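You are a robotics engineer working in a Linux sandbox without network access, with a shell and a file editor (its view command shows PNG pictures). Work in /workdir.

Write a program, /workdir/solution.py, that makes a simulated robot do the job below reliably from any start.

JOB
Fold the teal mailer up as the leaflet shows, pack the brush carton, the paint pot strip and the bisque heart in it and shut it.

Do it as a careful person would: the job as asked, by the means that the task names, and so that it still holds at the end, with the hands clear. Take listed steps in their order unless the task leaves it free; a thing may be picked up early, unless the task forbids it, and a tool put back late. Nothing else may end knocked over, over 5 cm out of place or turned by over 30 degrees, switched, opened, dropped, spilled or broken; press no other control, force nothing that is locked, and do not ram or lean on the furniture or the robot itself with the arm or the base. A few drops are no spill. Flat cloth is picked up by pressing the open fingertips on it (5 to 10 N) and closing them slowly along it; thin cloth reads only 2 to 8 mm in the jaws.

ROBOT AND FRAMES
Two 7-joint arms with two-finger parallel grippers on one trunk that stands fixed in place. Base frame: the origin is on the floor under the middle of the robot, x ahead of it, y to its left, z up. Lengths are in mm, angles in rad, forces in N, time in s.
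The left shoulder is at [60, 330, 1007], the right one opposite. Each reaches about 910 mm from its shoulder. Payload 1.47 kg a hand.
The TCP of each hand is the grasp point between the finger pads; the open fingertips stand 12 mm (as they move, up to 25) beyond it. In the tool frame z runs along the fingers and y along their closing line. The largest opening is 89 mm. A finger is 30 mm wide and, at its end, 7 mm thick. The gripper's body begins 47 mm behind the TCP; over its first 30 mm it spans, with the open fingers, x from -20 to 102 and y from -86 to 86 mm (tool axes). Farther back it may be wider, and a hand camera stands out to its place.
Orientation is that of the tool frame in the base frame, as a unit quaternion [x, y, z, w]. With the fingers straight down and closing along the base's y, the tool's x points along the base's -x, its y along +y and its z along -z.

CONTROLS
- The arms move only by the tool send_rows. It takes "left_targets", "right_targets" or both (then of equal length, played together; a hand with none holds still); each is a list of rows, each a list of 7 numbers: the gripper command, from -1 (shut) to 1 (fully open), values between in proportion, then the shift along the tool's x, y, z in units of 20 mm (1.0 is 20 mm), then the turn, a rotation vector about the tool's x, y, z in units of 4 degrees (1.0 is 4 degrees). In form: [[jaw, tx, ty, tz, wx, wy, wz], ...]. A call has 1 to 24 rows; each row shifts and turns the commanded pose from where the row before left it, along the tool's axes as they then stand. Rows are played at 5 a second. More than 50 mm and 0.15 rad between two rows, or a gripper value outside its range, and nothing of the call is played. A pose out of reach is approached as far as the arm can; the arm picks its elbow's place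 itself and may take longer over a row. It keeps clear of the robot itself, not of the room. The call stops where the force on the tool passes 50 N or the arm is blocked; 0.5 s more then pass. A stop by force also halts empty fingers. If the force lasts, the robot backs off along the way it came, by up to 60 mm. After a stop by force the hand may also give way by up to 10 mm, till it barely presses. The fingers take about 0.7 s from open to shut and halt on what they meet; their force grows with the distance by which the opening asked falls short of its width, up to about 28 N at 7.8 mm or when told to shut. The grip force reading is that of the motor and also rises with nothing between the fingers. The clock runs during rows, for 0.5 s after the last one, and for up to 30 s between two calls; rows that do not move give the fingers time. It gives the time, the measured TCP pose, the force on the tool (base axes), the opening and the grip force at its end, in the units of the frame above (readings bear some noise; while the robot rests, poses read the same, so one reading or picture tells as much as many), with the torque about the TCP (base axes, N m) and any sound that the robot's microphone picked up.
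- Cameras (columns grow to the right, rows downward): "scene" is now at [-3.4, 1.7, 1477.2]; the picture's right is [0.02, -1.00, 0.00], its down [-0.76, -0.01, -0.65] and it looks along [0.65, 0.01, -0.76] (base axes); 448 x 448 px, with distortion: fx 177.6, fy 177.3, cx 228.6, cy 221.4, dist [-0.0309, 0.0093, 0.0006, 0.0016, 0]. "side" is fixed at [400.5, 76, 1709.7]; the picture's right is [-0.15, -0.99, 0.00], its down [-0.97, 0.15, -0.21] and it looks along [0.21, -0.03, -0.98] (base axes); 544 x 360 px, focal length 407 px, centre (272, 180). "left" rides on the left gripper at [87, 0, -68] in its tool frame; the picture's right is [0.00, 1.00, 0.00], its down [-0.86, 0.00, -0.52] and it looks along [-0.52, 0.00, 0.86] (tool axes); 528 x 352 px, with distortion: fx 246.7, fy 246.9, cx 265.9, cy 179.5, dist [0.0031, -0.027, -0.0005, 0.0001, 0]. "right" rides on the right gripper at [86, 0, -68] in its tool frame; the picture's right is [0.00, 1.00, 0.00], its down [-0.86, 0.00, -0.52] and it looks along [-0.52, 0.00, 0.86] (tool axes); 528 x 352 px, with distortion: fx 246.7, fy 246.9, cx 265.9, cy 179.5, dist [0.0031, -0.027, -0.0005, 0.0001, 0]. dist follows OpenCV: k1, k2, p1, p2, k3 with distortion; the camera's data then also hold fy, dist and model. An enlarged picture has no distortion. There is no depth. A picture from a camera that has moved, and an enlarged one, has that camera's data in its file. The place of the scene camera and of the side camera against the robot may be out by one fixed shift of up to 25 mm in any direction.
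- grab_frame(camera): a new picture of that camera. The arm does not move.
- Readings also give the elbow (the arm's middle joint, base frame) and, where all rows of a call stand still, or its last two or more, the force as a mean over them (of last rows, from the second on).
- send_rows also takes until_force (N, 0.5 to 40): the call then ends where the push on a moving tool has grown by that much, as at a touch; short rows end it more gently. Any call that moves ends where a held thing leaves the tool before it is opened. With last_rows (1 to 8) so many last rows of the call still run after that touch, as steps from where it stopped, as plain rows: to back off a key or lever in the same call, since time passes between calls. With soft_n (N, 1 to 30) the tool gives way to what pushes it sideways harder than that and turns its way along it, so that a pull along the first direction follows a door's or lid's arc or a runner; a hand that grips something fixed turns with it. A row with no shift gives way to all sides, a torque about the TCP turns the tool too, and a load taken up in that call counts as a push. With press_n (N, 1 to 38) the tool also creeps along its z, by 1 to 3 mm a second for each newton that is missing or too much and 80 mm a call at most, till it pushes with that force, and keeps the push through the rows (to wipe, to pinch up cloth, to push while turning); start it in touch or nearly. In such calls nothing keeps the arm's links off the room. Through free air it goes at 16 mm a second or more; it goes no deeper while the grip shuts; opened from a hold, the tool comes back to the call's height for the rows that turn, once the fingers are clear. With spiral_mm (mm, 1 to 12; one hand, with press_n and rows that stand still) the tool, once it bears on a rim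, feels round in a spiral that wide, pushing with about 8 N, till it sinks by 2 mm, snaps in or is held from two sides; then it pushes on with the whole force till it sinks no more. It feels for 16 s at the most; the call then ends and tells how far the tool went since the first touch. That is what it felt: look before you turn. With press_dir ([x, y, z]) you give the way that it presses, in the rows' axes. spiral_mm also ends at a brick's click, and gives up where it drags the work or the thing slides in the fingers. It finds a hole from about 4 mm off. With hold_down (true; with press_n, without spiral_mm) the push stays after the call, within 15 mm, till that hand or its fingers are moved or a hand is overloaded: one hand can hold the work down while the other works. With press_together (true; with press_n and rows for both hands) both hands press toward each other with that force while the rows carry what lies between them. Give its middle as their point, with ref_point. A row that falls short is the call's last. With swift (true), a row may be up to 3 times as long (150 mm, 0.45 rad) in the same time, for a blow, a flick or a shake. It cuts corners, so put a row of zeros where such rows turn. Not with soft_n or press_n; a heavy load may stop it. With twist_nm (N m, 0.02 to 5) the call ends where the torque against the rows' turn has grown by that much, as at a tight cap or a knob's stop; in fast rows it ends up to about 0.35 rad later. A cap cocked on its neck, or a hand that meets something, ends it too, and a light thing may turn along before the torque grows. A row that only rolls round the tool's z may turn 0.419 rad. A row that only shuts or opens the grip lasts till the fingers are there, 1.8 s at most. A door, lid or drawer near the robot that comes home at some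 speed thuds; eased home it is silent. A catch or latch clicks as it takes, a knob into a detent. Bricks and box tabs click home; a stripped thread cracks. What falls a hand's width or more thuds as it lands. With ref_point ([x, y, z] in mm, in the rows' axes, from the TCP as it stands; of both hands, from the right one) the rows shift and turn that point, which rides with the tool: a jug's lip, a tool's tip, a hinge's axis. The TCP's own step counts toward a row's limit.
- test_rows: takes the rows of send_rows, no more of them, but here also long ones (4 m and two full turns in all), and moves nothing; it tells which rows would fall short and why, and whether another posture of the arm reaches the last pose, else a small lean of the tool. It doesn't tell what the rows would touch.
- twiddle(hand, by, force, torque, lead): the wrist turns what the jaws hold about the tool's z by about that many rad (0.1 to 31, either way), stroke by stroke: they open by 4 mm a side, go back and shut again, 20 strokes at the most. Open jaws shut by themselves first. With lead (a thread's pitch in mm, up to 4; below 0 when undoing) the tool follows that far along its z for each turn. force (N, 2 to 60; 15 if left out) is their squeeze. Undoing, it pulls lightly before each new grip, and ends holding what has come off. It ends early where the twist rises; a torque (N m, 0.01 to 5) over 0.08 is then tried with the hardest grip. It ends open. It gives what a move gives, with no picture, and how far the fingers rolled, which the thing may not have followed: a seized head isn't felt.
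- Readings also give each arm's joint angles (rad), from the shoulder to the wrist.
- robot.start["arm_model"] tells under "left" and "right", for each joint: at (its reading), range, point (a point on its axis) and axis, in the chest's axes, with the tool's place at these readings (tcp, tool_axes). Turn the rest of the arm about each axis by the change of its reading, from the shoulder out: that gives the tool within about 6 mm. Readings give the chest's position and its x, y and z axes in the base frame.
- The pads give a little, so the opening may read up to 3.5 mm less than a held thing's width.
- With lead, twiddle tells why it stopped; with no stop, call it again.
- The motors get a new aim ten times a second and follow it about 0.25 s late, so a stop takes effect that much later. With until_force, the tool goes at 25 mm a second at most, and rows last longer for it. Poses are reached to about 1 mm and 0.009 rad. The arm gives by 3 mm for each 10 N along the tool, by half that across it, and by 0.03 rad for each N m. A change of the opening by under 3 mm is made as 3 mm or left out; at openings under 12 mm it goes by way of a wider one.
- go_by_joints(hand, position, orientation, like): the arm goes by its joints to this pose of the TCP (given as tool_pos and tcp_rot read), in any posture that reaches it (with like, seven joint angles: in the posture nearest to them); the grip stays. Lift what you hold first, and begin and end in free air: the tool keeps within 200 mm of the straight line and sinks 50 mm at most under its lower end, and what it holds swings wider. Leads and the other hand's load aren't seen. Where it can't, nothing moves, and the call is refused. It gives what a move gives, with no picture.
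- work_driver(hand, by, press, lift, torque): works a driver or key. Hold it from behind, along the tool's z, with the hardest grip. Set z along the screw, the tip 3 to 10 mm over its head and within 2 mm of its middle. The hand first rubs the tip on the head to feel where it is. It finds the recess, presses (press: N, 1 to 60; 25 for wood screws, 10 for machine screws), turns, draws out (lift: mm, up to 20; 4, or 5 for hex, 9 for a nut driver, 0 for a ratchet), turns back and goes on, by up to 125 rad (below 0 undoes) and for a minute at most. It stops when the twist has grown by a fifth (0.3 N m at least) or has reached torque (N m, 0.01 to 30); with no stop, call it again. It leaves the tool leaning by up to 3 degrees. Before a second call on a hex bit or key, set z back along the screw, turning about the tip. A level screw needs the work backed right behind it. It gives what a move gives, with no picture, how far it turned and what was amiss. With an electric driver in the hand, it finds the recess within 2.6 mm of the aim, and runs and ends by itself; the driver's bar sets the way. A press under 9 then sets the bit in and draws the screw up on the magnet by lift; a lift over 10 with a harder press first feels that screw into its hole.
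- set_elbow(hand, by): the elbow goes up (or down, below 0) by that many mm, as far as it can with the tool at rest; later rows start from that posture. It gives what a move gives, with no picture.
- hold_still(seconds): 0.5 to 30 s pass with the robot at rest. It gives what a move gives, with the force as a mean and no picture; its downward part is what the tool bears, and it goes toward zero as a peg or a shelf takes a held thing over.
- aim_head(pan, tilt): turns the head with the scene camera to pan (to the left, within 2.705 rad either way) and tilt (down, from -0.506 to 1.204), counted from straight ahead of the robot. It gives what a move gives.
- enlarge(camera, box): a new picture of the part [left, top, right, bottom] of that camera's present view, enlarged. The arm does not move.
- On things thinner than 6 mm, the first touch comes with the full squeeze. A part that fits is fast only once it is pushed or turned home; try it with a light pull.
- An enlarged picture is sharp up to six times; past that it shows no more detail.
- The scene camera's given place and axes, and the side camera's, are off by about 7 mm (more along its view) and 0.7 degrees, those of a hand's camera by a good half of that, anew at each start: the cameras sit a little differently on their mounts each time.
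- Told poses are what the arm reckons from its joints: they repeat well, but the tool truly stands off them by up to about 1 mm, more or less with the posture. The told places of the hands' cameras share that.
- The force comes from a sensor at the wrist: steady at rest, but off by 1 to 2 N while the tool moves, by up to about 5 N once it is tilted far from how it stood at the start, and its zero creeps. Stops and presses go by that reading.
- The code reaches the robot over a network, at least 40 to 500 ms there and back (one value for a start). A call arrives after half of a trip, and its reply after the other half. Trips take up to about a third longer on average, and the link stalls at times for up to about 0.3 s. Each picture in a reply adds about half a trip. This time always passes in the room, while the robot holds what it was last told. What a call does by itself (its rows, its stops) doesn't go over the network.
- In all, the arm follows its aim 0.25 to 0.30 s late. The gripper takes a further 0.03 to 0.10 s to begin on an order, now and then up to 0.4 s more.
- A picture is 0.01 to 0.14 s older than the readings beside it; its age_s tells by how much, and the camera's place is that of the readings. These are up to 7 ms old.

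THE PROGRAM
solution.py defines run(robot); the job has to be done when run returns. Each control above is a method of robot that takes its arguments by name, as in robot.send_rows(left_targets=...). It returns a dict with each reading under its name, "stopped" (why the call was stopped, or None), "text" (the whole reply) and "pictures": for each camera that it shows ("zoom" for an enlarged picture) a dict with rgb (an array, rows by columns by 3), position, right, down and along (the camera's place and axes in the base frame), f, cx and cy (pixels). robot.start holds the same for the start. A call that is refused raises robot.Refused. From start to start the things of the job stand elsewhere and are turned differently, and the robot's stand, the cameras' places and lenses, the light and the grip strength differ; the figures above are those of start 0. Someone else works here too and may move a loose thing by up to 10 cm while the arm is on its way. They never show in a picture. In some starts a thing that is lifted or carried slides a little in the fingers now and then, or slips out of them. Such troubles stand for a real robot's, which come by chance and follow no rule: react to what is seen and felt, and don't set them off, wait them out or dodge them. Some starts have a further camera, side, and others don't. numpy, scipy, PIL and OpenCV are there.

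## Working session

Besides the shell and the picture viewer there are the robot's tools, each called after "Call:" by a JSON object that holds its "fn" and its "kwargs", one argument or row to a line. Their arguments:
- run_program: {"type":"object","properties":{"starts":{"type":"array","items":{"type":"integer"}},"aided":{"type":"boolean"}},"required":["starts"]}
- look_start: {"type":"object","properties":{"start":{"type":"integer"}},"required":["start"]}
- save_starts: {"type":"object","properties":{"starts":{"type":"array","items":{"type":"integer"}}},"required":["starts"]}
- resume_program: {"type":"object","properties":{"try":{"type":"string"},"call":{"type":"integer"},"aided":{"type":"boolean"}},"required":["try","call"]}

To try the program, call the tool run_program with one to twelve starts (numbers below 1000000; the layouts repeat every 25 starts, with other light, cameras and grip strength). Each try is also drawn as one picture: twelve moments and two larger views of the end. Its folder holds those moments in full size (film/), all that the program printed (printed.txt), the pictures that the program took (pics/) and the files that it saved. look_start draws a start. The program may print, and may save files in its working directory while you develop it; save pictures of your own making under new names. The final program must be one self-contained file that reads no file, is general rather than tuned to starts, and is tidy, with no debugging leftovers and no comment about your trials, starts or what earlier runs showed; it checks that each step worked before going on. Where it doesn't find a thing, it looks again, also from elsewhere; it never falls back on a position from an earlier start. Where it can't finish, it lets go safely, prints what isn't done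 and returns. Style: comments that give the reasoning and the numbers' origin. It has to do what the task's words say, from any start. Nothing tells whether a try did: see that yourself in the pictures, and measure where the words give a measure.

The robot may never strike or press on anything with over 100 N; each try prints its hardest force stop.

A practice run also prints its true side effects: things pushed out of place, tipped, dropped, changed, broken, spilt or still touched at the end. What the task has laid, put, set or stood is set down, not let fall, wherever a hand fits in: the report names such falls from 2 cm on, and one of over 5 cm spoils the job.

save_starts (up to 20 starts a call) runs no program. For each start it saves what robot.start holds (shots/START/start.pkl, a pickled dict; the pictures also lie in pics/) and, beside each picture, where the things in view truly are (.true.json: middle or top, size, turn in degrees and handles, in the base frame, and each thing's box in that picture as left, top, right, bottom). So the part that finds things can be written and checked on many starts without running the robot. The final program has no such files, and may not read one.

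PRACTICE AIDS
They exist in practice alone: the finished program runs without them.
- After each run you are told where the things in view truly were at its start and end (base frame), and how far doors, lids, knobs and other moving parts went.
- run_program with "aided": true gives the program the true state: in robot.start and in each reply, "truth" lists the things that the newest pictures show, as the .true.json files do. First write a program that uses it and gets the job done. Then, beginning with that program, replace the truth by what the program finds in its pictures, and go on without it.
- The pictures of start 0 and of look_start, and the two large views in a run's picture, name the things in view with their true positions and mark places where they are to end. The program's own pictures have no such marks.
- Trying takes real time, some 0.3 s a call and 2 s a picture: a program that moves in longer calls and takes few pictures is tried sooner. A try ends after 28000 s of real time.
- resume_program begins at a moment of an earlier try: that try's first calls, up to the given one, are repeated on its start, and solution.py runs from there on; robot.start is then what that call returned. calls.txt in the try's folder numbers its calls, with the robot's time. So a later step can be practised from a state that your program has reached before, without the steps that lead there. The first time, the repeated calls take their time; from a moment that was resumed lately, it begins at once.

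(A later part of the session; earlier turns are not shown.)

```bash
cd /workdir && cat lib1.py && cat mk.sh && cat pr.sh
```

```text
import numpy as np, pickle
from scipy.spatial.transform import Rotation as Rot
def unit(v): v=np.asarray(v,float); return v/np.linalg.norm(v)
def rz(d): return Rot.from_euler('z',d,degrees=True).as_matrix()
def az(d): return np.array([np.cos(np.radians(d)),np.sin(np.radians(d)),0])
def orient(spin,lx,ly):
    """spin: azimuth of the camera side; (lx,ly): lean of the body in degrees toward +x,+y"""
    x=az(spin); z=np.array([0,0,-1.]); R=np.column_stack([x,np.cross(z,x),z])
    return Rot.from_rotvec(np.radians([-ly,lx,0])).as_matrix()@R
def params(R,near):
    up=-R[:,2]; a=np.degrees(np.arccos(np.clip(up[2],-1,1))); n=np.hypot(up[0],up[1])
    lx,ly=(up[:2]/n*a) if n>1e-9 else (0,0)
    x=Rot.from_rotvec(np.radians([ly,-lx,0])).as_matrix()@R[:,0]
    s=np.degrees(np.arctan2(x[1],x[0])); s+=360*np.round((near-s)/360)
    return np.array([s,lx,ly])
def tiplen(w):
    a=np.arcsin(np.clip((w/2-8.9)/55,-1,1)); return 55*np.cos(a)-29.8
SH={'front wall':'F','back wall':'B','lid':'LID','tuck flap':'T','left front ear':'lfe','right front ear':'rfe','left back ear':'lbe','right back ear':'rbe','left outer wall':'lo','right outer wall':'ro','left wall top':'lt','right wall top':'rt','left inner wall':'li','right inner wall':'ri','left lid wing':'lw','right lid wing':'rw'}
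def truth(r):
    th={t['name']:t for t in r.get('truth',[])}
    m=th.get('teal mailer')
    s='' if m is None else f"M{[int(v) for v in m['centre']]} {m['yaw']+90:.0f} t{m['tilt']} "
    return s+' '.join(f"{v}={th['teal mailer '+k]['now']:.0f}" for k,v in SH.items() if 'teal mailer '+k in th and abs(th['teal mailer '+k]['now'])>0.4)
class Bot:
    """state per hand: [x,y,z of fingertip, spin,lx,ly, opening] in the base frame"""
    def __init__(s,robot):
        s.r=robot; s.last=robot.start; s.q={}
        for h,sg in(('left',1),('right',-1)):
            j7=s.last[h+'_joint angles'][6]
            w=s.last[h+'_grip_width']
            s.q[h]=np.array([0,0,0,180+sg*np.degrees(j7+2.6),0,0,w if w>2 else 0]); s.sync(h)
        s.o=np.array([0,0,750.]); s.yaw=0; s.edge=430
        s.cams={k:v for k,v in robot.start.get('pictures',{}).items() if k in('scene','side')}
    def sync(s,h):
        R=Rot.from_quat(s.last[h+'_tcp_rot']).as_matrix(); q=s.q[h]
        q[:3]=np.array(s.last[h+'_tool_pos'])+R[:,2]*tiplen(q[6]); q[3:6]=params(R,q[3])
    def aid(s):
        if not any(t['name']=='teal mailer' for t in s.last.get('truth',[])): s.last={**s.last,'truth':s.r.grab_frame(camera='side')['truth']}
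        m={t['name']:t for t in s.last['truth']}['teal mailer']; s.o=np.array([*m['centre'][:2],750.]); s.yaw=m['yaw']+90
    def base(s,b):
        R=rz(s.yaw); return np.array([*(s.o+R@b[:3]),b[3]+s.yaw,*(R[:2,:2]@b[4:6]),b[6]])
    def box(s,q):
        R=rz(-s.yaw); return np.array([*(R@(q[:3]-s.o)),q[3]-s.yaw,*(R[:2,:2]@q[4:6]),q[6]])
    def at(s,h): return s.box(s.q[h])
    def full(s,prev,w):
        b=prev.copy()
        for i,v in enumerate(w):
            if v is not None: b[i]=v
        return b
    def tcp(s,q):
        R=orient(*q[3:6]); return q[:3]-R[:,2]*tiplen(q[6]),R
    def exp(s,**a): pass
    def check(s,seq,c,kw): pass
    def move(s,left=None,right=None,step=35,turn=7,c=0,**kw):
        """each: list of waypoints (x,y,z,spin,lx,ly,w) in the box frame; None keeps"""
        ways={h:w for h,w in(('left',left),('right',right)) if w is not None}
        ways={h:(w if isinstance(w,list) else [w]) for h,w in ways.items()}
        N=max(map(len,ways.values())); seq={h:[s.q[h].copy()] for h in ways}
        for i in range(N):
            tg={h:s.base(s.full(s.box(seq[h][-1]),w[i] if i<len(w) else ())) for h,w in ways.items()}
            n=1
            for h in ways:
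                a,b=seq[h][-1],tg[h]; d=b-a
                n=max(n,np.linalg.norm(d[:3])/step,(abs(d[3])+np.linalg.norm(d[4:6]))/turn,abs(d[6])/max(step,3))
            n=int(np.ceil(n-1e-6))
            for h in ways:
                a=seq[h][-1]; seq[h]+=[a+(tg[h]-a)*(k+1)/n for k in range(n)]
        for h in ways:
            for q in seq[h]:
                p,R=s.tcp(q); k=59+27*np.sin(np.pi/2*q[6]/89)
                P=np.array([(x,y,z) for x,a,z in((102,17,-53),(130,17,-80),(130,17,-126),(8,k,-54),(-8,k,-54),(37,56,-90),(-37,56,-90),(26,54,-58),(-26,54,-58)) for y in(-a,a)])@R.T+p
                if ((P[:,2]<753)&(P[:,0]>s.edge-3)).any(): print('GUARD',h,s.box(q).round()); raise SystemExit
        s.check(seq,c,kw)
        rows={}
        for h in ways:
            P=[s.tcp(q) for q in seq[h]]
            rows[h]=[[float(v) for v in(np.clip(q[6]/44.4-1,-1,1),*(R0.T@(p1-p0)/20),*(np.degrees(Rot.from_matrix(R0.T@R1).as_rotvec())/4))] for (p0,R0),(p1,R1),q in zip(P,P[1:],seq[h][1:])]
        n=len(next(iter(rows.values())))
        for i in range(0,n,24):
            s.last=s.r.send_rows(**{h+'_targets':r[i:i+24] for h,r in rows.items()},**kw)
            for h in ways: s.q[h]=seq[h][min(i+24,n)].copy()
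            if s.last['stopped']:
                if 'as was asked' not in s.last['stopped']: print('STOP',s.last['stopped'][:200])
                for h in ways: s.sync(h)
                return s.last
        for h in ways:
            e=np.linalg.norm(s.tcp(s.q[h])[0]-s.last[h+'_tool_pos'])
            if e>1.5 and np.linalg.norm(s.last[h+'_force'])<2 and 'press_n' not in kw: s.sync(h)
            if e>7: print('SHORT',h,round(e,1),s.last[h+'_joint angles'],s.last[h+'_elbow'],[l for l in s.last['text'].split('\n') if ':' not in l or 'short' in l])
            if e>25: raise SystemExit
        return s.last
    def L(s,*w,**kw): return s.move(left=list(w) if isinstance(w[0],tuple) else [w],**kw)
    def R(s,*w,**kw): return s.move(right=list(w) if isinstance(w[0],tuple) else [w],**kw)
    def H(s,h,*w,**kw): return s.move(**{h:list(w) if isinstance(w[0],tuple) else [w]},**kw)
    def press(s,h,n,d=(0,0,-1),rows=5):
        R=orient(*s.q[h][3:6]); j=float(np.clip(s.q[h][6]/44.4-1,-1,1))
        s.last=s.r.send_rows(**{h+'_targets':[[j,0,0,0,0,0,0]]*rows},press_n=n,press_dir=[float(v) for v in R.T@rz(s.yaw)@np.array(d,float)],hold_down=True); s.sync(h)
    def still(s,t=0.5): s.last=s.r.hold_still(seconds=t)
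    def meas(s,h):
        r=s.last; R=Rot.from_quat(r[h+'_tcp_rot']).as_matrix()
        return rz(-s.yaw)@(np.array(r[h+'_tool_pos'])+R[:,2]*tiplen(r[h+'_grip_width'])-s.o)
    def force(s,h): return rz(-s.yaw)@np.array(s.last.get(h+'_mean force',s.last[h+'_force']))
    def say(s,tag,hs='lr'):
        r=s.last; out=['%.0f'%r.get('time',0),tag]
        for h in('left','right'):
            if h[0] in hs: out.append(f"{h[0]}({' '.join('%.1f'%v for v in s.meas(h))}) F({' '.join('%.1f'%v for v in s.force(h))})")
        snd=[l for l in r['text'].split('\n') if 'sound' in l or 'heard' in l or 'click' in l]
        print(*out,truth(r),*snd)
    def zoom(s,cam='scene',p=(0,0,20),half=150):
        if cam not in s.cams: s.cams[cam]=s.r.grab_frame(camera=cam)['pictures'][cam]
        z=s.cams[cam]
        d=s.o+rz(s.yaw)@np.array(p,float)-z['position']; k=z['f']/(d@z['along'])
        u=z['cx']+k*(d@z['right']); v=z['cy']+k*(d@z['down']); w=half*k
        r=s.r.enlarge(camera=cam,box=[int(u-w),int(v-w),int(u+w),int(v+w)]); s.last={**s.last,'truth':r.get('truth',[])}; return r
    def snap(s,cam):
        r=s.r.grab_frame(camera=cam); s.last={**s.last,'truth':r.get('truth',[])}; return r['pictures'][cam]
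_=None
TIPPTS=np.array([(x,y,0) for x in(-15,15) for y in(-7,7)]+[(x,y,-10) for x in(-10,10) for y in(-15,15)],float)
def touch(p,n,spin,lx,ly):
    """tip state such that the shut fingertip touches the plane through p (normal n toward the finger)"""
    n=unit(n); P=TIPPTS@orient(spin,lx,ly).T
    return (*(np.array(p,float)-n*(P@n).min()),spin,lx,ly)
def wall(a,r,y,spin,lx,ly,g=1):
    t=np.radians(a); n=np.array([g*np.sin(t),0,-np.cos(t)])
    return touch(np.array([g*(45.5+r*np.cos(t)),y,1.5+r*np.sin(t)])+1.5*n,n,spin,lx,ly)
def swing(q,pt,axis,a,b=None):
    """state q carried about a hinge by a degrees, the hand itself turning by b"""
    f=lambda d:Rot.from_rotvec(np.radians(d)*np.array(axis,float)).as_matrix()
    return (*(np.array(pt)+f(a)@(np.array(q[:3])-pt)),*params(f(a if b is None else b)@orient(*q[3:6]),q[3]))
cat lib1.py steps.py > solution.py; printf 'def run(robot):\n    B=Bot(robot)\n    %s\n' "$1" >> solution.py; python3 -m py_compile solution.py
d=$(ls -d runs/* | tail -1); echo $d; cut -c1-${1:-230} $d/printed.txt
```

```bash
cd /workdir && cat steps.py
```

```text
def cage(B,edge,yt=None):
    B.aid(); o0,y0=B.o.copy(),B.yaw
    B.move(left=(106.5,114,120,450,0,0,0),right=(106.5,-114,120,-90,0,0,0),turn=8)
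    B.move(left=(_,_,8),right=(_,_,8))
    for h in('left','right'):
        B.H(h,_,_,-4,until_force=2,step=2); B.say('touch',h[0])
    zl,zr=B.at('left')[2],B.at('right')[2]
    o1=np.array([edge+60,o0[1] if yt is None else yt,750.])
    n=int(max(abs(y0)/5,np.linalg.norm(o1-o0)/15))+1
    W={'left':[],'right':[]}
    for k in np.arange(1,n+1)/n:
        for h,g,sp,z in(('left',1,450,zl),('right',-1,-90,zr)):
            p=rz(-y0)@(k*(o1-o0))+rz(-k*y0)@[106.5,114*g,z+0.3]
            W[h].append((*p,sp-k*y0))
    B.move(**W,step=3,turn=1.2); B.say('dragged')
    B.move(left=(_,_,60),right=(_,_,60)); B.aid(); B.say('up'); print(B.o,B.yaw)
def hold(B,h,q,n=28):
    B.H(h,*q[:2],q[2]+12,*q[3:]); B.H(h,_,_,q[2]-12,until_force=15,step=3); B.press(h,n); B.say('hold',h[0])
def angle(B,h,g):
    P=TIPPTS[:4]@orient(*B.at(h)[3:6]).T+B.meas(h); x=g*P[:,0]-45.5; z=P[:,2]-1.5
    return np.degrees(np.arctan2(z,x)+np.arcsin(1.5/np.hypot(x,z))).max()
def over(B,h,g,goal,w):
    a=goal
    for i in range(4):
        B.H(h,*wall(a,*w,g=g),step=3,c=1); B.snap(h); got=angle(B,h,g); B.say(f'cmd {a:.0f} got {got:.0f}',h[0])
        if got>goal-1.5: break
        a+=goal-got
def back1(B):
    B.move(left=(152,170,70,270,0,45,0),right=(-107,-25,40,180,0,0,0),turn=8)
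    B.R(_,_,6,c=1); B.R(_,_,-8,step=2,c=1); B.L(152,150,24,270,0,72,c=1); q0=(152,55,24,270,0,72); B.L(*q0,c=1); B.say('under')
    B.R(_,_,8,step=3,c=1); B.say('rest')
    way=[wall(a,107,55,*w) for a,w in((35,(248,6,83)),(45,(240,10,83)),(57,(228,14,81)),(70,(217,18,77)),(90,(205,20,72)),(105,(200,20,67)),(120,(200,18,60)),(140,(200,14,50)))]
    B.L(*way[0],step=8,turn=4,c=1); B.say('raised')
    B.R((_,_,45),(-18,-10,55,180,-58,-18)); hold(B,'right',(-18,-10,22))
    B.L(*way[1:],step=12,c=1); B.snap('left'); B.say('B1')
    B.L(*way[-2:0:-1],step=20,c=1); B.exp(B=66,lw=3)
    B.L((_,170),(135,170,70,360,10,35),(118,140,42,360,22,33),(110,40,42),turn=8); B.snap('left'); B.say('free'); B.aid()
def back2(B,goal=152):
    B.L(*[wall(*w) for w in[(70,50,38,360,22,33),(95,48,35,360,20,30),(115,46,30,360,12,25),(135,46,25,360,5,20)]],step=8,c=1); B.snap('left'); B.say('B135')
    B.L(*wall(160,46,25,360,0,20),step=4,c=1); B.snap('left'); B.say('over')
    B.L(*[wall(a,46,30,360,l,25) for a,l in((135,5),(115,12),(95,20),(75,23))],step=10,c=1); B.exp(B=88)
    B.L((95,70,70,360,15,30),(110,200,90)); let(B,'right'); B.R(-60,-20,70,180,-30,-10); B.snap('left'); B.say('free'); B.aid()
def let(B,h):
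    B.H(h,_,_,B.at(h)[2]+22,c=1,step=12); B.sync(h)
def front1(B):
    B.move(left=[(60,220,100,270,0,35),(-5,190,100,180,-5,35),(-5,45,50)],right=[(-90,-70,120,180,-10,0),(-120,-70,120,0,-10,0),(-125,-30,50,0,-42,-10)],turn=8); hold(B,'left',(-5,45,12))
    B.R((-123,-30,-30),(-98,-30,-30))
    w=(-30,0,-44,-10)
    B.R(*[wall(a,r,*w,g=-1) for a,r in[(-8,51),(10,50),(30,48),(50,44),(75,39),(100,38)]],step=8,c=1); B.snap('right'); B.say('F1'); print(B.last['right_joint angles'])
    B.R(*[wall(a,r,*w,g=-1) for a,r in((75,39),(50,42),(30,44))],step=15,c=1); B.exp(F=52); let(B,'left'); B.snap('right'); B.say('free'); B.aid()
def front2(B,goal=152):
    hold(B,'left',(22,58,12,180,-12,45)); w=(-20,0,-44,-10)
    B.R(*[wall(a,r,*w,g=-1) for a,r in((45,42),(70,39),(95,38),(115,38),(135,39))],step=8,c=1); B.snap('right'); B.say('F135')
    B.R(*wall(154,39,*w,g=-1),step=4,c=1); B.snap('right'); B.say('over')
    B.R(*[wall(a,38,*w,g=-1) for a in(135,115,95,75)],step=10,c=1); B.exp(F=88)
    B.R(-100,-40,90,0,-30,-10); let(B,'left'); B.L(0,130,100,180,-5,35); B.snap('right'); B.say('free'); B.aid()
HS={1:'left',-1:'right'}
def sp(s,a): return a if s>0 else 360-a
def grab(B,s):
    h=HS[s]; w=(sp(s,450),0,27*s)
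    B.H(h,-49,55*s,115,*w,36,turn=8); B.H(h,-47,28*s,17); B.H(h,*[_]*6,0,step=10,c=1); B.snap(h); B.say(f'grab w{B.last[h+"_grip_width"]}',h[0])
def carry(B,s,x,y,yaw):
    h=HS[s]; q=B.at(h); q[0]=-45.5; B.o=np.array([x,y,750.]); B.yaw=yaw
    B.H(h,*q,step=12,turn=4,c=1); B.snap(h); B.say('carried',h[0])
def drop(B,s):
    h=HS[s]; B.H(h,*[_]*6,30,c=1); B.H(h,_,60*s,115); B.H(h,-45,170*s,130,sp(s,340),0,30*s,0,turn=8)
def ear(B,s,g,over):
    h=HS[s]; w=(sp(s,270),0,68*s)
    def P(e,r,d=0):
        t=np.radians(e); n=np.array([g*np.cos(t),s*np.sin(t),0])
        return touch(np.array([g*(46.5+d-r*np.sin(t)),s*(80+r*np.cos(t)),21])+1.5*n,n,*w)
    B.H(h,(88*g,150*s,21),((92 if g>0 else 80)*g,109*s,21))
    def Q(e,x):
        a,b=np.array(P(e,0)),np.array(P(e,1)); return tuple(a+(b-a)*(x-a[0])/(b[0]-a[0]))
    way=[P(45,32),Q(65,18),Q(78,14),Q(80,21),Q(90,24),Q(105,26),Q(125,27),Q(145,27.5),P(165,32,over/2),P(172,36,over)] if g>0 else [P(45,30),P(65,29),P(90,23),P(112,22),P(145,32,over/2),P(172,36,over)]
    B.H(h,(55*g,109*s),*way[:1],step=8,c=1); B.snap(h); B.say('e45')
    if g>0: B.H(h,*way[1:4],step=8,c=1); B.snap(h); B.say('e82')
    B.H(h,*way[4 if g>0 else 1:],step=8,c=1); B.snap(h); B.say('e')
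    B.H(h,*way[-2:0:-1],c=1,step=15); B.exp(**{h[0]+'fb'[g>0]+'e':90}); B.H(h,_,150*s); B.snap(h); B.say('free',h[0])
def ears(B,s,x,y,yb,yf):
    h=HS[s]; carry(B,-s,x,y,yb)
    B.H(h,(-20,170*s,110,sp(s,270),0,40*s,0),(0,160*s,40,_,_,68*s),turn=8)
    ear(B,s,1,4); carry(B,-s,x,y,yf); ear(B,s,-1,0)
    if s>0: B.H(h,-30,190*s,100,_,_,45*s)
    else: B.H(h,_,170*s,45)
def nudge(B,s):
    h=HS[s]; B.exp(B=72)
    B.H(h,(0,150*s,40,sp(s,270),0,68*s,0),(88,150*s,24),(88,64*s)); B.H(h,52.5,step=8,c=1); B.snap(h); B.say('nudged',h[0]); B.exp(B=87); B.H(h,75,step=12,c=1)
    B.H(h,(_,150*s),(0,190*s,100,_,_,45*s)); B.snap(h); B.say('back')
def side(B,s,X=-8):
    h=HS[s]
    B.H(h,(X-10,250*s,70,180,0,62*s,0),(X,240*s,-33),turn=8)
    def P(a,r,l):
        t=np.radians(a); n=np.array([0,s*np.sin(t),-np.cos(t)])
        return touch(np.array([X,s*(83.2+r*np.cos(t)),1.5+r*np.sin(t)])+1.5*n,n,180,0,l*s)
    B.H(h,X,184*s,-33)
    B.H(h,P(0,100,62),P(20,100,62),P(40,98,62),P(60,96,60),P(75,95,58),P(88,94,55),step=8,c=1); B.snap(h); B.say('o88')
    def J(I,O,w=None):
        d=np.subtract(O,I); c=np.add(O,I)/2
        return (X,c[0]*s,c[1],180,0,s*np.degrees(np.arctan2(-d[1],d[0])),np.hypot(*d) if w is None else w)
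    for I,O in(((88,92),(117,51)),((66,91),(93,50)),((53,78),(85.5,46)),((45,60),(85,42)),((47,43),(85,36)),((54,28),(85,28)),((56,15),(85.5,15)),((67,15),(85,15))):
        for k in range(3):
            if not B.H(h,*J(I,O),step=5,turn=4,c=1)['stopped']: break
    B.H(h,_,80*s,_,_,_,_,0,step=30,c=1); B.snap(h); B.say(f'shut w{B.last[h+"_grip_width"]}',h[0])
    B.exp(**{h[0]+k:90 for k in'oti'}); B.H(h,*[_]*6,24,c=1); B.H(h,_,_,78)
    B.H(h,0,79*s,68,_,_,_,0)
    for n in(6,10): B.H(h,_,_,45,until_force=n,step=2,c=1); B.snap(h); B.say('press',h[0])
    B.H(h,-10,_,110); B.snap(h); B.say('free')
def walls(B,x,y):
    grab(B,-1); ears(B,1,x,y,5,5); drop(B,-1); B.snap('right'); B.aid()
    grab(B,1); ears(B,-1,x,y,-28,-10); carry(B,1,x,y,-25); nudge(B,-1); side(B,-1); B.R(-30,-170,130,_,0,-25); drop(B,1); B.snap('left'); B.aid()
    grab(B,-1); carry(B,-1,x,y,25); side(B,1)
class Lid:
    def __init__(L,b,lid):
        L.h=np.array([45.5+57.4*np.cos(np.radians(b)),0,1.5+57.4*np.sin(np.radians(b))]); L.t=90-b-lid
    def __call__(L,q):
        """q: tip state against an upright lid whose middle plane is x=0, with z from the flat blank's X"""
        p=swing((q[0],q[1],q[2]-102.9,*q[3:6]),np.zeros(3),(0,1,0),L.t)
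        return (*(np.array(p[:3])+L.h),*p[3:],q[6] if len(q)>6 else 0)
U=140
def clamp(B,L,s):
    h=HS[s]; w=(sp(s,270),0,68*s)
    B.H(h,L((-5,175*s,U+90,sp(s,270),0,50*s,60)),L((-5,140*s,U+25,*w,60)),turn=8); B.H(h,L((-2,50*s,U,*w,60)))
    B.H(h,L((0,50*s,U,*w,0)),step=12,c=1); B.snap(h); B.say(f'clamp w{B.last[h+"_grip_width"]}',h[0])
def unclamp(B,L,s,w=50):
    h=HS[s]; B.H(h,*[_]*6,w,c=1); B.H(h,L((0,140*s,U+25,sp(s,270),0,68*s,w)),c=1,step=20)
def wing(B,L,s):
    h=HS[s]; w=(sp(s,270),0,68*s)
    def P(e,r):
        t=np.radians(e); n=np.array([np.cos(t),s*np.sin(t),0])
        return L(touch(np.array([-r*np.sin(t),s*(72+r*np.cos(t)),U])+1.5*n,n,*w))
    def J(i,o,y): return L((-(i+o)/2,y*s,U,*w,i-o))
    B.H(h,L((30,145*s,U+12,*w)),L((30,101*s,U+8,*w)),turn=8)
    B.H(h,L((0,101*s,U+8,*w)),P(45,24),step=8,c=1); B.snap(h); B.say('w45')
    B.H(h,P(70,25),P(88,26),step=8,c=1); B.H(h,J(26,-8,80),step=8,c=1); B.snap(h); B.say('w90')
    for q in(J(23,-6,64),J(14,-5,52)):
        for k in range(3):
            if not B.H(h,*q,step=6,c=1)['stopped']: break
    B.H(h,*J(1.5,1.5,50),step=20,c=1); B.snap(h); B.say(f'w w{B.last[h+"_grip_width"]}'); B.exp(**{h[0]+'w':172})
def flap(B,L,s,goal):
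    h=HS[s]; w=(sp(s,450),-L.t-5,15*s)
    def P(e,r):
        t=np.radians(e); n=np.array([np.cos(t),0,np.sin(t)])
        return L(touch(np.array([-r*np.sin(t),10*s,190.3+r*np.cos(t)])+1.5*n,n,*w))
    B.H(h,L((0,170*s,260,sp(s,330),-L.t,30*s)),L((42,10*s,280,*w)),L((42,10*s,220,*w)),turn=8)
    way=[P(e,r) for e,r in((45,26),(70,30),(90,32),(110,32),(130,32)) if e<goal-5]+[P(goal,32)]
    B.H(h,L((5,10*s,220,*w)),way[0],step=8,c=1); B.snap(h); B.say('t45')
    B.H(h,*way[1:],step=8,c=1); B.snap(h); B.say('t')
    B.H(h,*way[-2::-1],step=15,c=1); B.exp(T=0.56*goal); B.H(h,L((-10,10*s,270,*w))); B.snap(h); B.say('free')
def flaps(B,goal):
    L=Lid(88,-6)
    clamp(B,L,1); B.R(L((10,-190,U+80,90,0,-50)),turn=8); wing(B,L,-1); unclamp(B,L,1); wing(B,L,1); unclamp(B,L,1,60); B.exp(lw=90)
    flap(B,L,1,goal); B.L(L((-40,170,280,450,-L.t,20))); B.zoom('scene',(30,0,80),130); B.say('flaps')
def crease(B):
    q=(1.5*-1,-50,U,90,0,-68,0)
    B.R(*[Lid(*a)(q) for a in((90,-4),(90,10),(90,25),(90,40))],step=8,turn=4,c=1); B.snap('right'); B.say('lid40','r')
    B.R(*[Lid(*a)(q) for a in((90,30),(89,22))],step=10,c=1); unclamp(B,Lid(89,22),-1,30); B.exp(rw=90,B=89,LID=22); B.R(-10,-200,170); B.zoom('scene',(30,0,80),130); B.say('free','r'); B.aid()
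def shut(B,b=89,fs=(60,88,114,113,104)):
    H=np.array([45.5+57.4*np.cos(np.radians(b)),1.5+57.4*np.sin(np.radians(b))])
    def d(a): t=np.radians(a); return np.array([-np.cos(t),np.sin(t)]),np.array([np.sin(t),np.cos(t)])
    def O(phi,r=61): u,n=d(phi); return H+r*u+1.5*n
    def I(phi,f,r): u,n=d(phi-f); return H+87.4*d(phi)[0]+r*u+1.5*n
    def V(o,i): c=(o+i)/2; e=o-i; return (c[0],5,c[1],450,np.degrees(np.arctan2(-e[1],e[0])),0,np.hypot(*e))
    def W(o,l,w): return V(o,o+w*d(l)[0])
    def rep(t): B.snap('right'); B.say(t)
    def go(*q):
        for k in range(3):
            if not B.L(*q,step=5,turn=4,c=1)['stopped']: break
    q=(5,-93.5,66,-90,0,-8)
    B.move(left=[(40,150,230,450,0,10,85),(H[0]-40,5,220,450,10,0,85)],right=[(0,-150,130,-90,0,-20,0),(5,-105,100,-90,0,-8)],turn=8); hold(B,'right',q,25)
    B.L(*W(O(70)+[16,0],10,85)); B.snap('left'); B.say('over')
    go(W(O(70),10,85),W(O(60),14,85),W(O(52),18,85)); rep('52')
    for phi,f,r in zip((52,47,41,33,24),fs,(28,26,24,22,19)): go(V(O(phi),I(phi,f,r))); rep(f'{phi},{f}')
    go(W(O(22),22,55)); rep('22'); go(W(O(14),22,55),W(O(5),22,55)); rep('5')
    B.L(_,_,B.at('left')[2]-10,until_force=3,step=1); rep('press'); B.exp(LID=90,T=90); B.still(2); rep('dwell')
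    B.L(_,_,120,step=8,c=1); rep('off'); let(B,'right'); B.R(_,-130,130); B.still(10); B.L(0,200,150); B.zoom('scene',(0,0,50),110); B.say('free')
def item(B,h,name,turn,lean,w,goal):
    keep=B.o,B.yaw
    t={t['name']:t for t in B.r.grab_frame(camera='side')['truth']+B.r.grab_frame(camera='scene')['truth']+B.r.grab_frame(camera=h)['truth']}[name] if hasattr(B,'cams') and B.cams else dict(zip(('centre','yaw'),{'b':((738,-177),134),'p':((717,236),-71),'i':((645,-281),4)}[name[0] if name[1]!='i' else 'i']))
    p=np.array([*t['centre'][:2],750.]); s=t['yaw']+turn; l=lean*az(s)[:2]
    def G(z,w): return tuple(B.box(np.array([p[0],p[1],750+z,s,*l,w])))
    B.H(h,G(110,w),turn=8); B.snap(h); B.H(h,G(30,w)); B.snap(h); B.H(h,G(5+lean/5,w),step=8); B.H(h,G(5+lean/5,0)[:6]+(w-20 if w>80 else 35,),step=30); B.say(f'picked w{B.last[h+"_grip_width"]} f{B.last[h+"_gripper_force"]}',h[0])
    wh=B.last[h+'_grip_width']; z0=B.meas(h)[2]; dz=z0-B.at(h)[2]
    B.H(h,_,_,85-dz); B.H(h,(_,(270 if h=='left' else -270),_,270 if h=='left' else 90),(-30,_,_,180,-lean,0),(goal[0],goal[1]),turn=8); B.snap(h); B.say(f'over w{B.last[h+"_grip_width"]}',h[0])
    B.H(h,_,_,goal[2]+z0+8-dz,step=12,c=1); B.say('above',h[0]); B.H(h,_,_,goal[2]+z0-4-dz,until_force=4,step=2,c=1); B.say('down '+str(B.last['stopped']),h[0])
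    B.H(h,*[_]*6,min(88.8,wh+8),step=30,c=1); B.H(h,_,_,90,step=12,c=1); B.snap(h); B.H(h,-10,(190 if h=='left' else -190),110)
def pack(B):
    item(B,'right','brush carton',-90,0,88.8,(8,0,3))
    item(B,'left','paint pot strip',450,0,88.8,(-23,0,3))
    item(B,'right','bisque heart',90,0,70,(-6,0,19))
    B.zoom('scene',(0,0,30),110); B.say('packed')
def dwelltest(B):
    B.aid(); W=lambda a,l:wall(a,46,25,360,l,25)
    for a,t in((135,0),(135,3),(135,10),(135,30),(150,1),(150,10),(150,30)):
        B.L(W(115,12),W(135,5),W(a,3),step=8,c=1); B.snap('left'); B.say(f'at {a}','l')
        if t: B.still(t); B.snap('left'); B.say(f'after {t}','l')
        B.L(W(135,5),W(115,12),W(95,20),W(78,23),W(64,28),step=10,c=1); B.snap('left'); B.say('  released',''); B.still(5); B.snap('left'); B.say('  +5s','')
    B.still(30); B.snap('left'); B.say('  +30s','')
```

```bash
cd /workdir && cat dry.py model.py chk.py vis.py; ls v | head -80; ls runs
```

```text
"""dry run: python3 dry.py 'back1(B);back2(B)' ; prints near misses of free moves"""
import sys,inspect,numpy as np
import chk
exec(open('lib1.py').read()); exec(open('steps.py').read())
class Fake:
    def __init__(s):
        s.p={'left':np.array([431,170,1033.]),'right':np.array([429,-174,1026.])}; s.R={h:orient(180,0,0) for h in s.p}; s.w={h:88.8 for h in s.p}; s.start=s.rep()
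    def rep(s):
        r={'stopped':None,'text':'','pictures':{}}
        for h in s.p: r.update({h+'_tool_pos':s.p[h].copy(),h+'_tcp_rot':Rot.from_matrix(s.R[h]).as_quat(),h+'_force':[0,0,0],h+'_grip_width':s.w[h],h+'_joint angles':[0]*6+[-2.6],h+'_gripper_force':0,h+'_elbow':0})
        return r
    def send_rows(s,**k):
        for h in s.p:
            for r in k.get(h+'_targets',[]):
                s.p[h]=s.p[h]+s.R[h]@r[1:4]*20; s.R[h]=s.R[h]@Rot.from_rotvec(np.radians(r[4:])*4).as_matrix(); s.w[h]=(r[0]+1)*44.4
        return s.rep()
    def grab_frame(s,**k): return {}
    def hold_still(s,**k): return s.rep()
class Dry(Bot):
    ang={}; lim=5; yc=48
    def aid(s): pass
    def snap(s,*a): pass
    def zoom(s,*a): pass
    def say(s,*a): pass
    def exp(s,**a): s.ang={**s.ang,**a}
    def check(s,seq,c,kw):
        fr=[f for f in inspect.stack() if f.function not in('check','move','L','R','H','<listcomp>','hold')][0]
        if 'until_force' in kw:
            for h in seq:
                low=min(P[:,2].min() for P in chk.place(s.box(seq[h][-1])).values())
                if low<3:
                    for q in seq[h][1:]: q[2]=max(q[2],seq[h][-1][2]+3-low)
            return
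        worst={}
        for h in seq:
            o='left' if h=='right' else 'right'
            for i in range(1,len(seq[h])):
              for k in(0.5,1):
                q=s.box(seq[h][i-1]*(1-k)+k*seq[h][i]); qo=s.box(seq[o][i] if o in seq else s.q[o])
                items=[] if c else [(t.split(':')[0],float(t.split(':')[1])) for t in chk.near(q,s.ang,s.lim,s.edge-s.o[0],s.yaw)]
                if k==1 and np.linalg.norm(q[:3]-qo[:3])<330:
                    d,n=chk.apart(q,qo)
                    if d<20: items.append(('HANDS '+n,d))
                if h=='right':
                    P=np.vstack(list(chk.place(s.base(q)).values())); lo=np.array([s.edge+35,s.yc-470,750]); hi=np.array([s.edge+135,s.yc-398,925]); d=np.linalg.norm(np.maximum(np.maximum(lo-P,P-hi),0),axis=1).min()
                    if d<40: items.append(('POST',d))
                r=chk.reach(h,s.base(q)-[0,0,750,0,0,0,0],(50,0))
                if r>640: items.append(('reach',-r))
                for n,d in items:
                    if (h,n) not in worst or d<worst[h,n][0]: worst[h,n]=(d,q)
        if worst:
            h,_n=min(worst,key=lambda k:worst[k][0])
            print(f'{fr.function}:{fr.lineno}',' '.join(f'{h[0]}:{n}={d:.0f}' for (h,n),(d,q) in worst.items()),'@',worst[h,_n][1].round().astype(int).tolist())
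B=Dry(Fake()); B.o=np.array([490,50,750.])
exec(sys.argv[1])
import numpy as np
from scipy.spatial.transform import Rotation as Rot
def _sym(half): return half+[(x,-y) for x,y in half[::-1]]
_EAR=[(48.5,80),(48.5,116),(50,119),(53,120),(83.5,120),(98.4,95),(99,80)]
_WING=[(104.8,72),(105.5,77.5),(108,85),(113,94),(121.5,103.5),(131,112),(141.8,119),(165.5,119),(182,72)]
PANELS={
 'floor':(None,None,None,_sym([(-45.5,83.2),(45.5,83.2)])),
 'F':('floor',(-45.5,0),(0,1),_sym([(-90.7,0.01),(-94,7.8),(-101.7,11),(-101.7,80),(-45.5,80)])),
 'B':('floor',(45.5,0),(0,-1),_sym([(45.5,80),(102.9,80)])),
 'LID':('B',(102.9,0),(0,-1),_sym([(102.9,72),(190.3,72)])),
 'T':('LID',(190.3,0),(0,-1),_sym([(190.3,66.5),(220,66.5),(229,64),(236,57.5),(239,48)])),
}
for _s,_g in(('l',1),('r',-1)):
    _m=lambda P,k=1:[(k*x,_g*y) for x,y in P]
    PANELS[_s+'fe']=('F',(0,80*_g),(_g,0),_m(_EAR,-1))
    PANELS[_s+'be']=('B',(0,80*_g),(_g,0),_m(_EAR))
    PANELS[_s+'o']=('floor',(0,83.2*_g),(_g,0),_m([(-46.5,83.2),(46.5,83.2),(46.5,140.3),(-46.5,140.3)]))
    PANELS[_s+'t']=(_s+'o',(0,140.3*_g),(_g,0),_m([(-42.3,140.3),(42.3,140.3),(42,147.1),(-42,147.1)]))
    PANELS[_s+'i']=(_s+'t',(0,147.1*_g),(_g,0),_m([(-42,147.1),(42,147.1),(39.2,200.7),(-39.2,200.7)]))
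    PANELS[_s+'w']=('LID',(0,72*_g),(_g,0),_m(_WING))
def frames(ang):
    T={}
    for n,(par,pt,ax,_) in PANELS.items():
        if par is None: T[n]=(np.eye(3),np.zeros(3)); continue
        R=Rot.from_rotvec(np.radians(ang.get(n,0))*np.array([*ax,0.])).as_matrix(); p=np.array([*pt,1.5])
        Rp,tp=T[par]; T[n]=(Rp@R,Rp@(p-R@p)+tp)
    return T
def on(ang,n,x,y,z=1.5):
    R,t=frames(ang)[n]; return R@np.array([x,y,z],float)+t
"""dev: clearances of the hands against the blank, table and each other; reach by IK"""
import numpy as np,pickle
from model import *
from lib1 import orient,tiplen,rz
def _box(x,y,z,d=4):
    g=[np.linspace(a,b,max(2,int(abs(b-a)/d)+1)) for a,b in(x,y,z)]
    P=np.stack(np.meshgrid(*g,indexing='ij'),-1); m=np.zeros(P.shape[:3],bool)
    m[[0,-1]]=m[:,[0,-1]]=m[:,:,[0,-1]]=True; return P[m]
def _seg(a,b,hw,t):
    out=[]
    for k in np.linspace(0,1,10):
        c=np.array(a)*(1-k)+np.array(b)*k
        out+=[(x,c[0]+dy,c[1]+dz) for x in(-hw,hw) for dy,dz in((t,0),(-t,0),(0,t),(0,-t))]
    return np.array(out)
_c={}
def hand(w):
    w=round(w)
    if w in _c: return _c[w]
    L=tiplen(w); h=w/2; P={}
    mir=lambda p:np.vstack([p,p*[1,-1,1]])
    P['pad']=mir(_box((-15,15),(h,h+7),(L-47,L),2.4))
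    P['back']=mir(np.vstack([_box((-10,10),(h+7,h+15),(L-47,L-9.5)),_box((-15,15),(h+5,h+18.5),(L-60,L-47))]))
    a=(h+11.5,L-53); k=(h+26+23*(w/89)*0+21,L-76-0*w)
    o=(59+27*np.sin(np.pi/2*w/89)**0.9,L-78+(w/89)*-8)
    P['link']=mir(np.vstack([_seg(a,(o[0]-6,o[1]),8,6),_seg((o[0]-6,o[1]),(40,-88),8,6),_seg(a,(20,-75),15,5)]))
    P['body']=np.vstack([_box((-26,26),(-54,54),(-90,-58.5),6),_box((-37,37),(-56,56),(-150,-90),8)])
    P['cam']=np.vstack([_box((72,102),(-17,17),(-83,-53),6),_box((88,130),(-17,17),(-126,-80),8),_box((37,100),(-10,10),(-150,-125),8)])
    t=np.linspace(0,2*np.pi,20); P['wrist']=np.array([(46*np.cos(u),46*np.sin(u),z) for u in t for z in range(-290,-149,14)])
    _c[w]=P; return P
def place(q):
    R=orient(*q[3:6]); p=np.array(q[:3],float)-R[:,2]*tiplen(q[6]); return {k:v@R.T+p for k,v in hand(q[6]).items()}
def pdist(P,poly):
    A=np.array(poly,float); Bv=np.roll(A,-1,0); d=Bv-A; Q=P[:,None,:2]-A
    t=np.clip((Q*d).sum(-1)/(d*d).sum(-1),0,1); e=np.linalg.norm(Q-t[...,None]*d,axis=-1).min(1)
    with np.errstate(all='ignore'): ins=(((A[:,1]>P[:,1:2])!=(Bv[:,1]>P[:,1:2]))&(Q[...,0]<d[:,0]*Q[...,1]/d[:,1])).sum(1)%2==1
    z=np.abs(P[:,2]-1.5)-1.5
    return np.where(ins,z,np.hypot(e,np.maximum(z,0)))
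def near(q,ang,lim=6,edge=-60,yaw=0):
    T=frames(ang); out=[]
    for k,P in place(q).items():
        for n,(R,t) in T.items():
            d=pdist((P-t)@R,PANELS[n][3]).min()
            if d<lim: out.append(f'{k}-{n}:{d:.0f}')
        P=P@rz(yaw).T
        d=np.hypot(np.maximum(P[:,2],0),np.maximum(edge-P[:,0],0)); d=np.where((P[:,2]<0)&(P[:,0]>edge),np.maximum(P[:,2],edge-P[:,0]),d).min()
        if d<lim: out.append(f'{k}-table:{d:.0f}')
    return out
from scipy.spatial import cKDTree
def apart(a,b):
    A=place(a);B=place(b); return min((cKDTree(p).query(r)[0].min().round(),k+'-'+j) for k,p in A.items() for j,r in B.items())
ARM=pickle.load(open('shots/0/start.pkl','rb'))['arm_model']
def fk(h,j):
    m=ARM[h]; R=np.eye(3); t=np.zeros(3); pts=[];axs=[]
    for p,a,d in zip(m['point'],m['axis'],np.array(j)-m['at']):
        p=np.array(p);a=np.array(a); pts.append(R@p+t); axs.append(R@a)
        Q=Rot.from_rotvec(a*d).as_matrix(); t=R@(p-Q@p)+t; R=R@Q
    return R@m['tcp']+t+[0,0,1007],R@np.array(m['tool_axes']).T,np.array(pts)+[0,0,1007],np.array(axs)
def reach(h,q,M=(545,50)):
    """least distance shoulder-wrist needed (max 649)"""
    R=orient(*q[3:6]); p=np.array(q[:3],float)+[*M,750]-R[:,2]*(tiplen(q[6])+149.8+97)
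    d=p-[60,330 if h=='left' else -330,1007]; a=d@R[:,2]; return np.hypot(a,np.sqrt(d@d-a*a)-76)
def show(h,qs,angs,other=None,lim=5):
    for q,a in zip(qs,angs if isinstance(angs,list) else [angs]*len(qs)):
        print(np.round(q).astype(int).tolist(),'reach %d'%max(reach(h,q,(545,y)) for y in(-50,150)),' '.join(near(q,a,lim)),'' if other is None else '| %d %s'%apart(q,other))
def ik(h,p,R,j0,it=150,fix=None):
    j=np.array(j0,float); lo,hi=np.array(ARM[h]['range']).T
    for _ in range(it):
        t,Q,pts,ax=fk(h,j); e=np.r_[(p-t)/200,Rot.from_matrix(R@Q.T).as_rotvec()]
        if np.abs(e).max()<1e-3: return j
        J=np.vstack([np.cross(ax,t-pts).T/200,ax.T]); d=J.T@np.linalg.solve(J@J.T+0.01*np.eye(6),e)
        j=np.clip(j+d*min(1,0.4/np.abs(d).max()),lo,hi)
def pose(q,M):
    R=orient(*q[3:6]); return np.array(q[:3],float)+[*M,750]-R[:,2]*tiplen(q[6]),R
import numpy as np,cv2,json,glob,pickle
from PIL import Image
def loadpic(f):
    c=json.load(open(f[:-4]+'.json')); c={k:(np.array(v) if isinstance(v,list) else v) for k,v in c.items()}
    c['rgb']=np.array(Image.open(f).convert('RGB')); return c
def proj(c,P):
    d=np.asarray(P,float)-c['position']; z=d@c['along']; x=d@c['right']/z; y=d@c['down']/z
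    if c.get('dist') is not None:
        k1,k2,p1,p2,k3=c['dist']; r=x*x+y*y; g=1+r*(k1+r*(k2+r*k3))
        x,y=x*g+2*p1*x*y+p2*(r+2*x*x),y*g+p1*(r+2*y*y)+2*p2*x*y
    return np.stack([c['cx']+c['f']*x,c['cy']+c.get('fy',c['f'])*y],-1)
def ortho(c,o,yaw,xr,yr,res,z=0):
    X,Y=np.meshgrid(np.arange(xr[1],xr[0],-res),np.arange(yr[1],yr[0],-res),indexing='ij')
    a=np.radians(yaw); P=np.stack([o[0]+X*np.cos(a)-Y*np.sin(a),o[1]+X*np.sin(a)+Y*np.cos(a),0*X+750+z],-1)
    uv=proj(c,P).astype(np.float32)-0.5
    return cv2.remap(c['rgb'],uv[...,0],uv[...,1],cv2.INTER_CUBIC)
def things(s):
    th={}
    for f in glob.glob(f'shots/{s}/pics/*.true.json'):
        for t in json.load(open(f))['things']: th[t['name']]=t
    return th
a.png
b.png
left0.png
left1.png
m.png
side0.png
side1.png
003_start0
004_start12
005_start12
006_start12
007_start12
008_start12
009_start3
010_start12
011_start12
012_start3
013_start12
014_start12
015_start12
016_start12
017_start12
018_start12
019_start12
020_start12
021_start12
022_start12
023_start12
024_start12
025_start12
026_start12
027_start12
028_start12
029_start12
030_start12
031_start12
032_start12
033_start12
034_start12
035_start12
036_start12
037_start12
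038_start12
```

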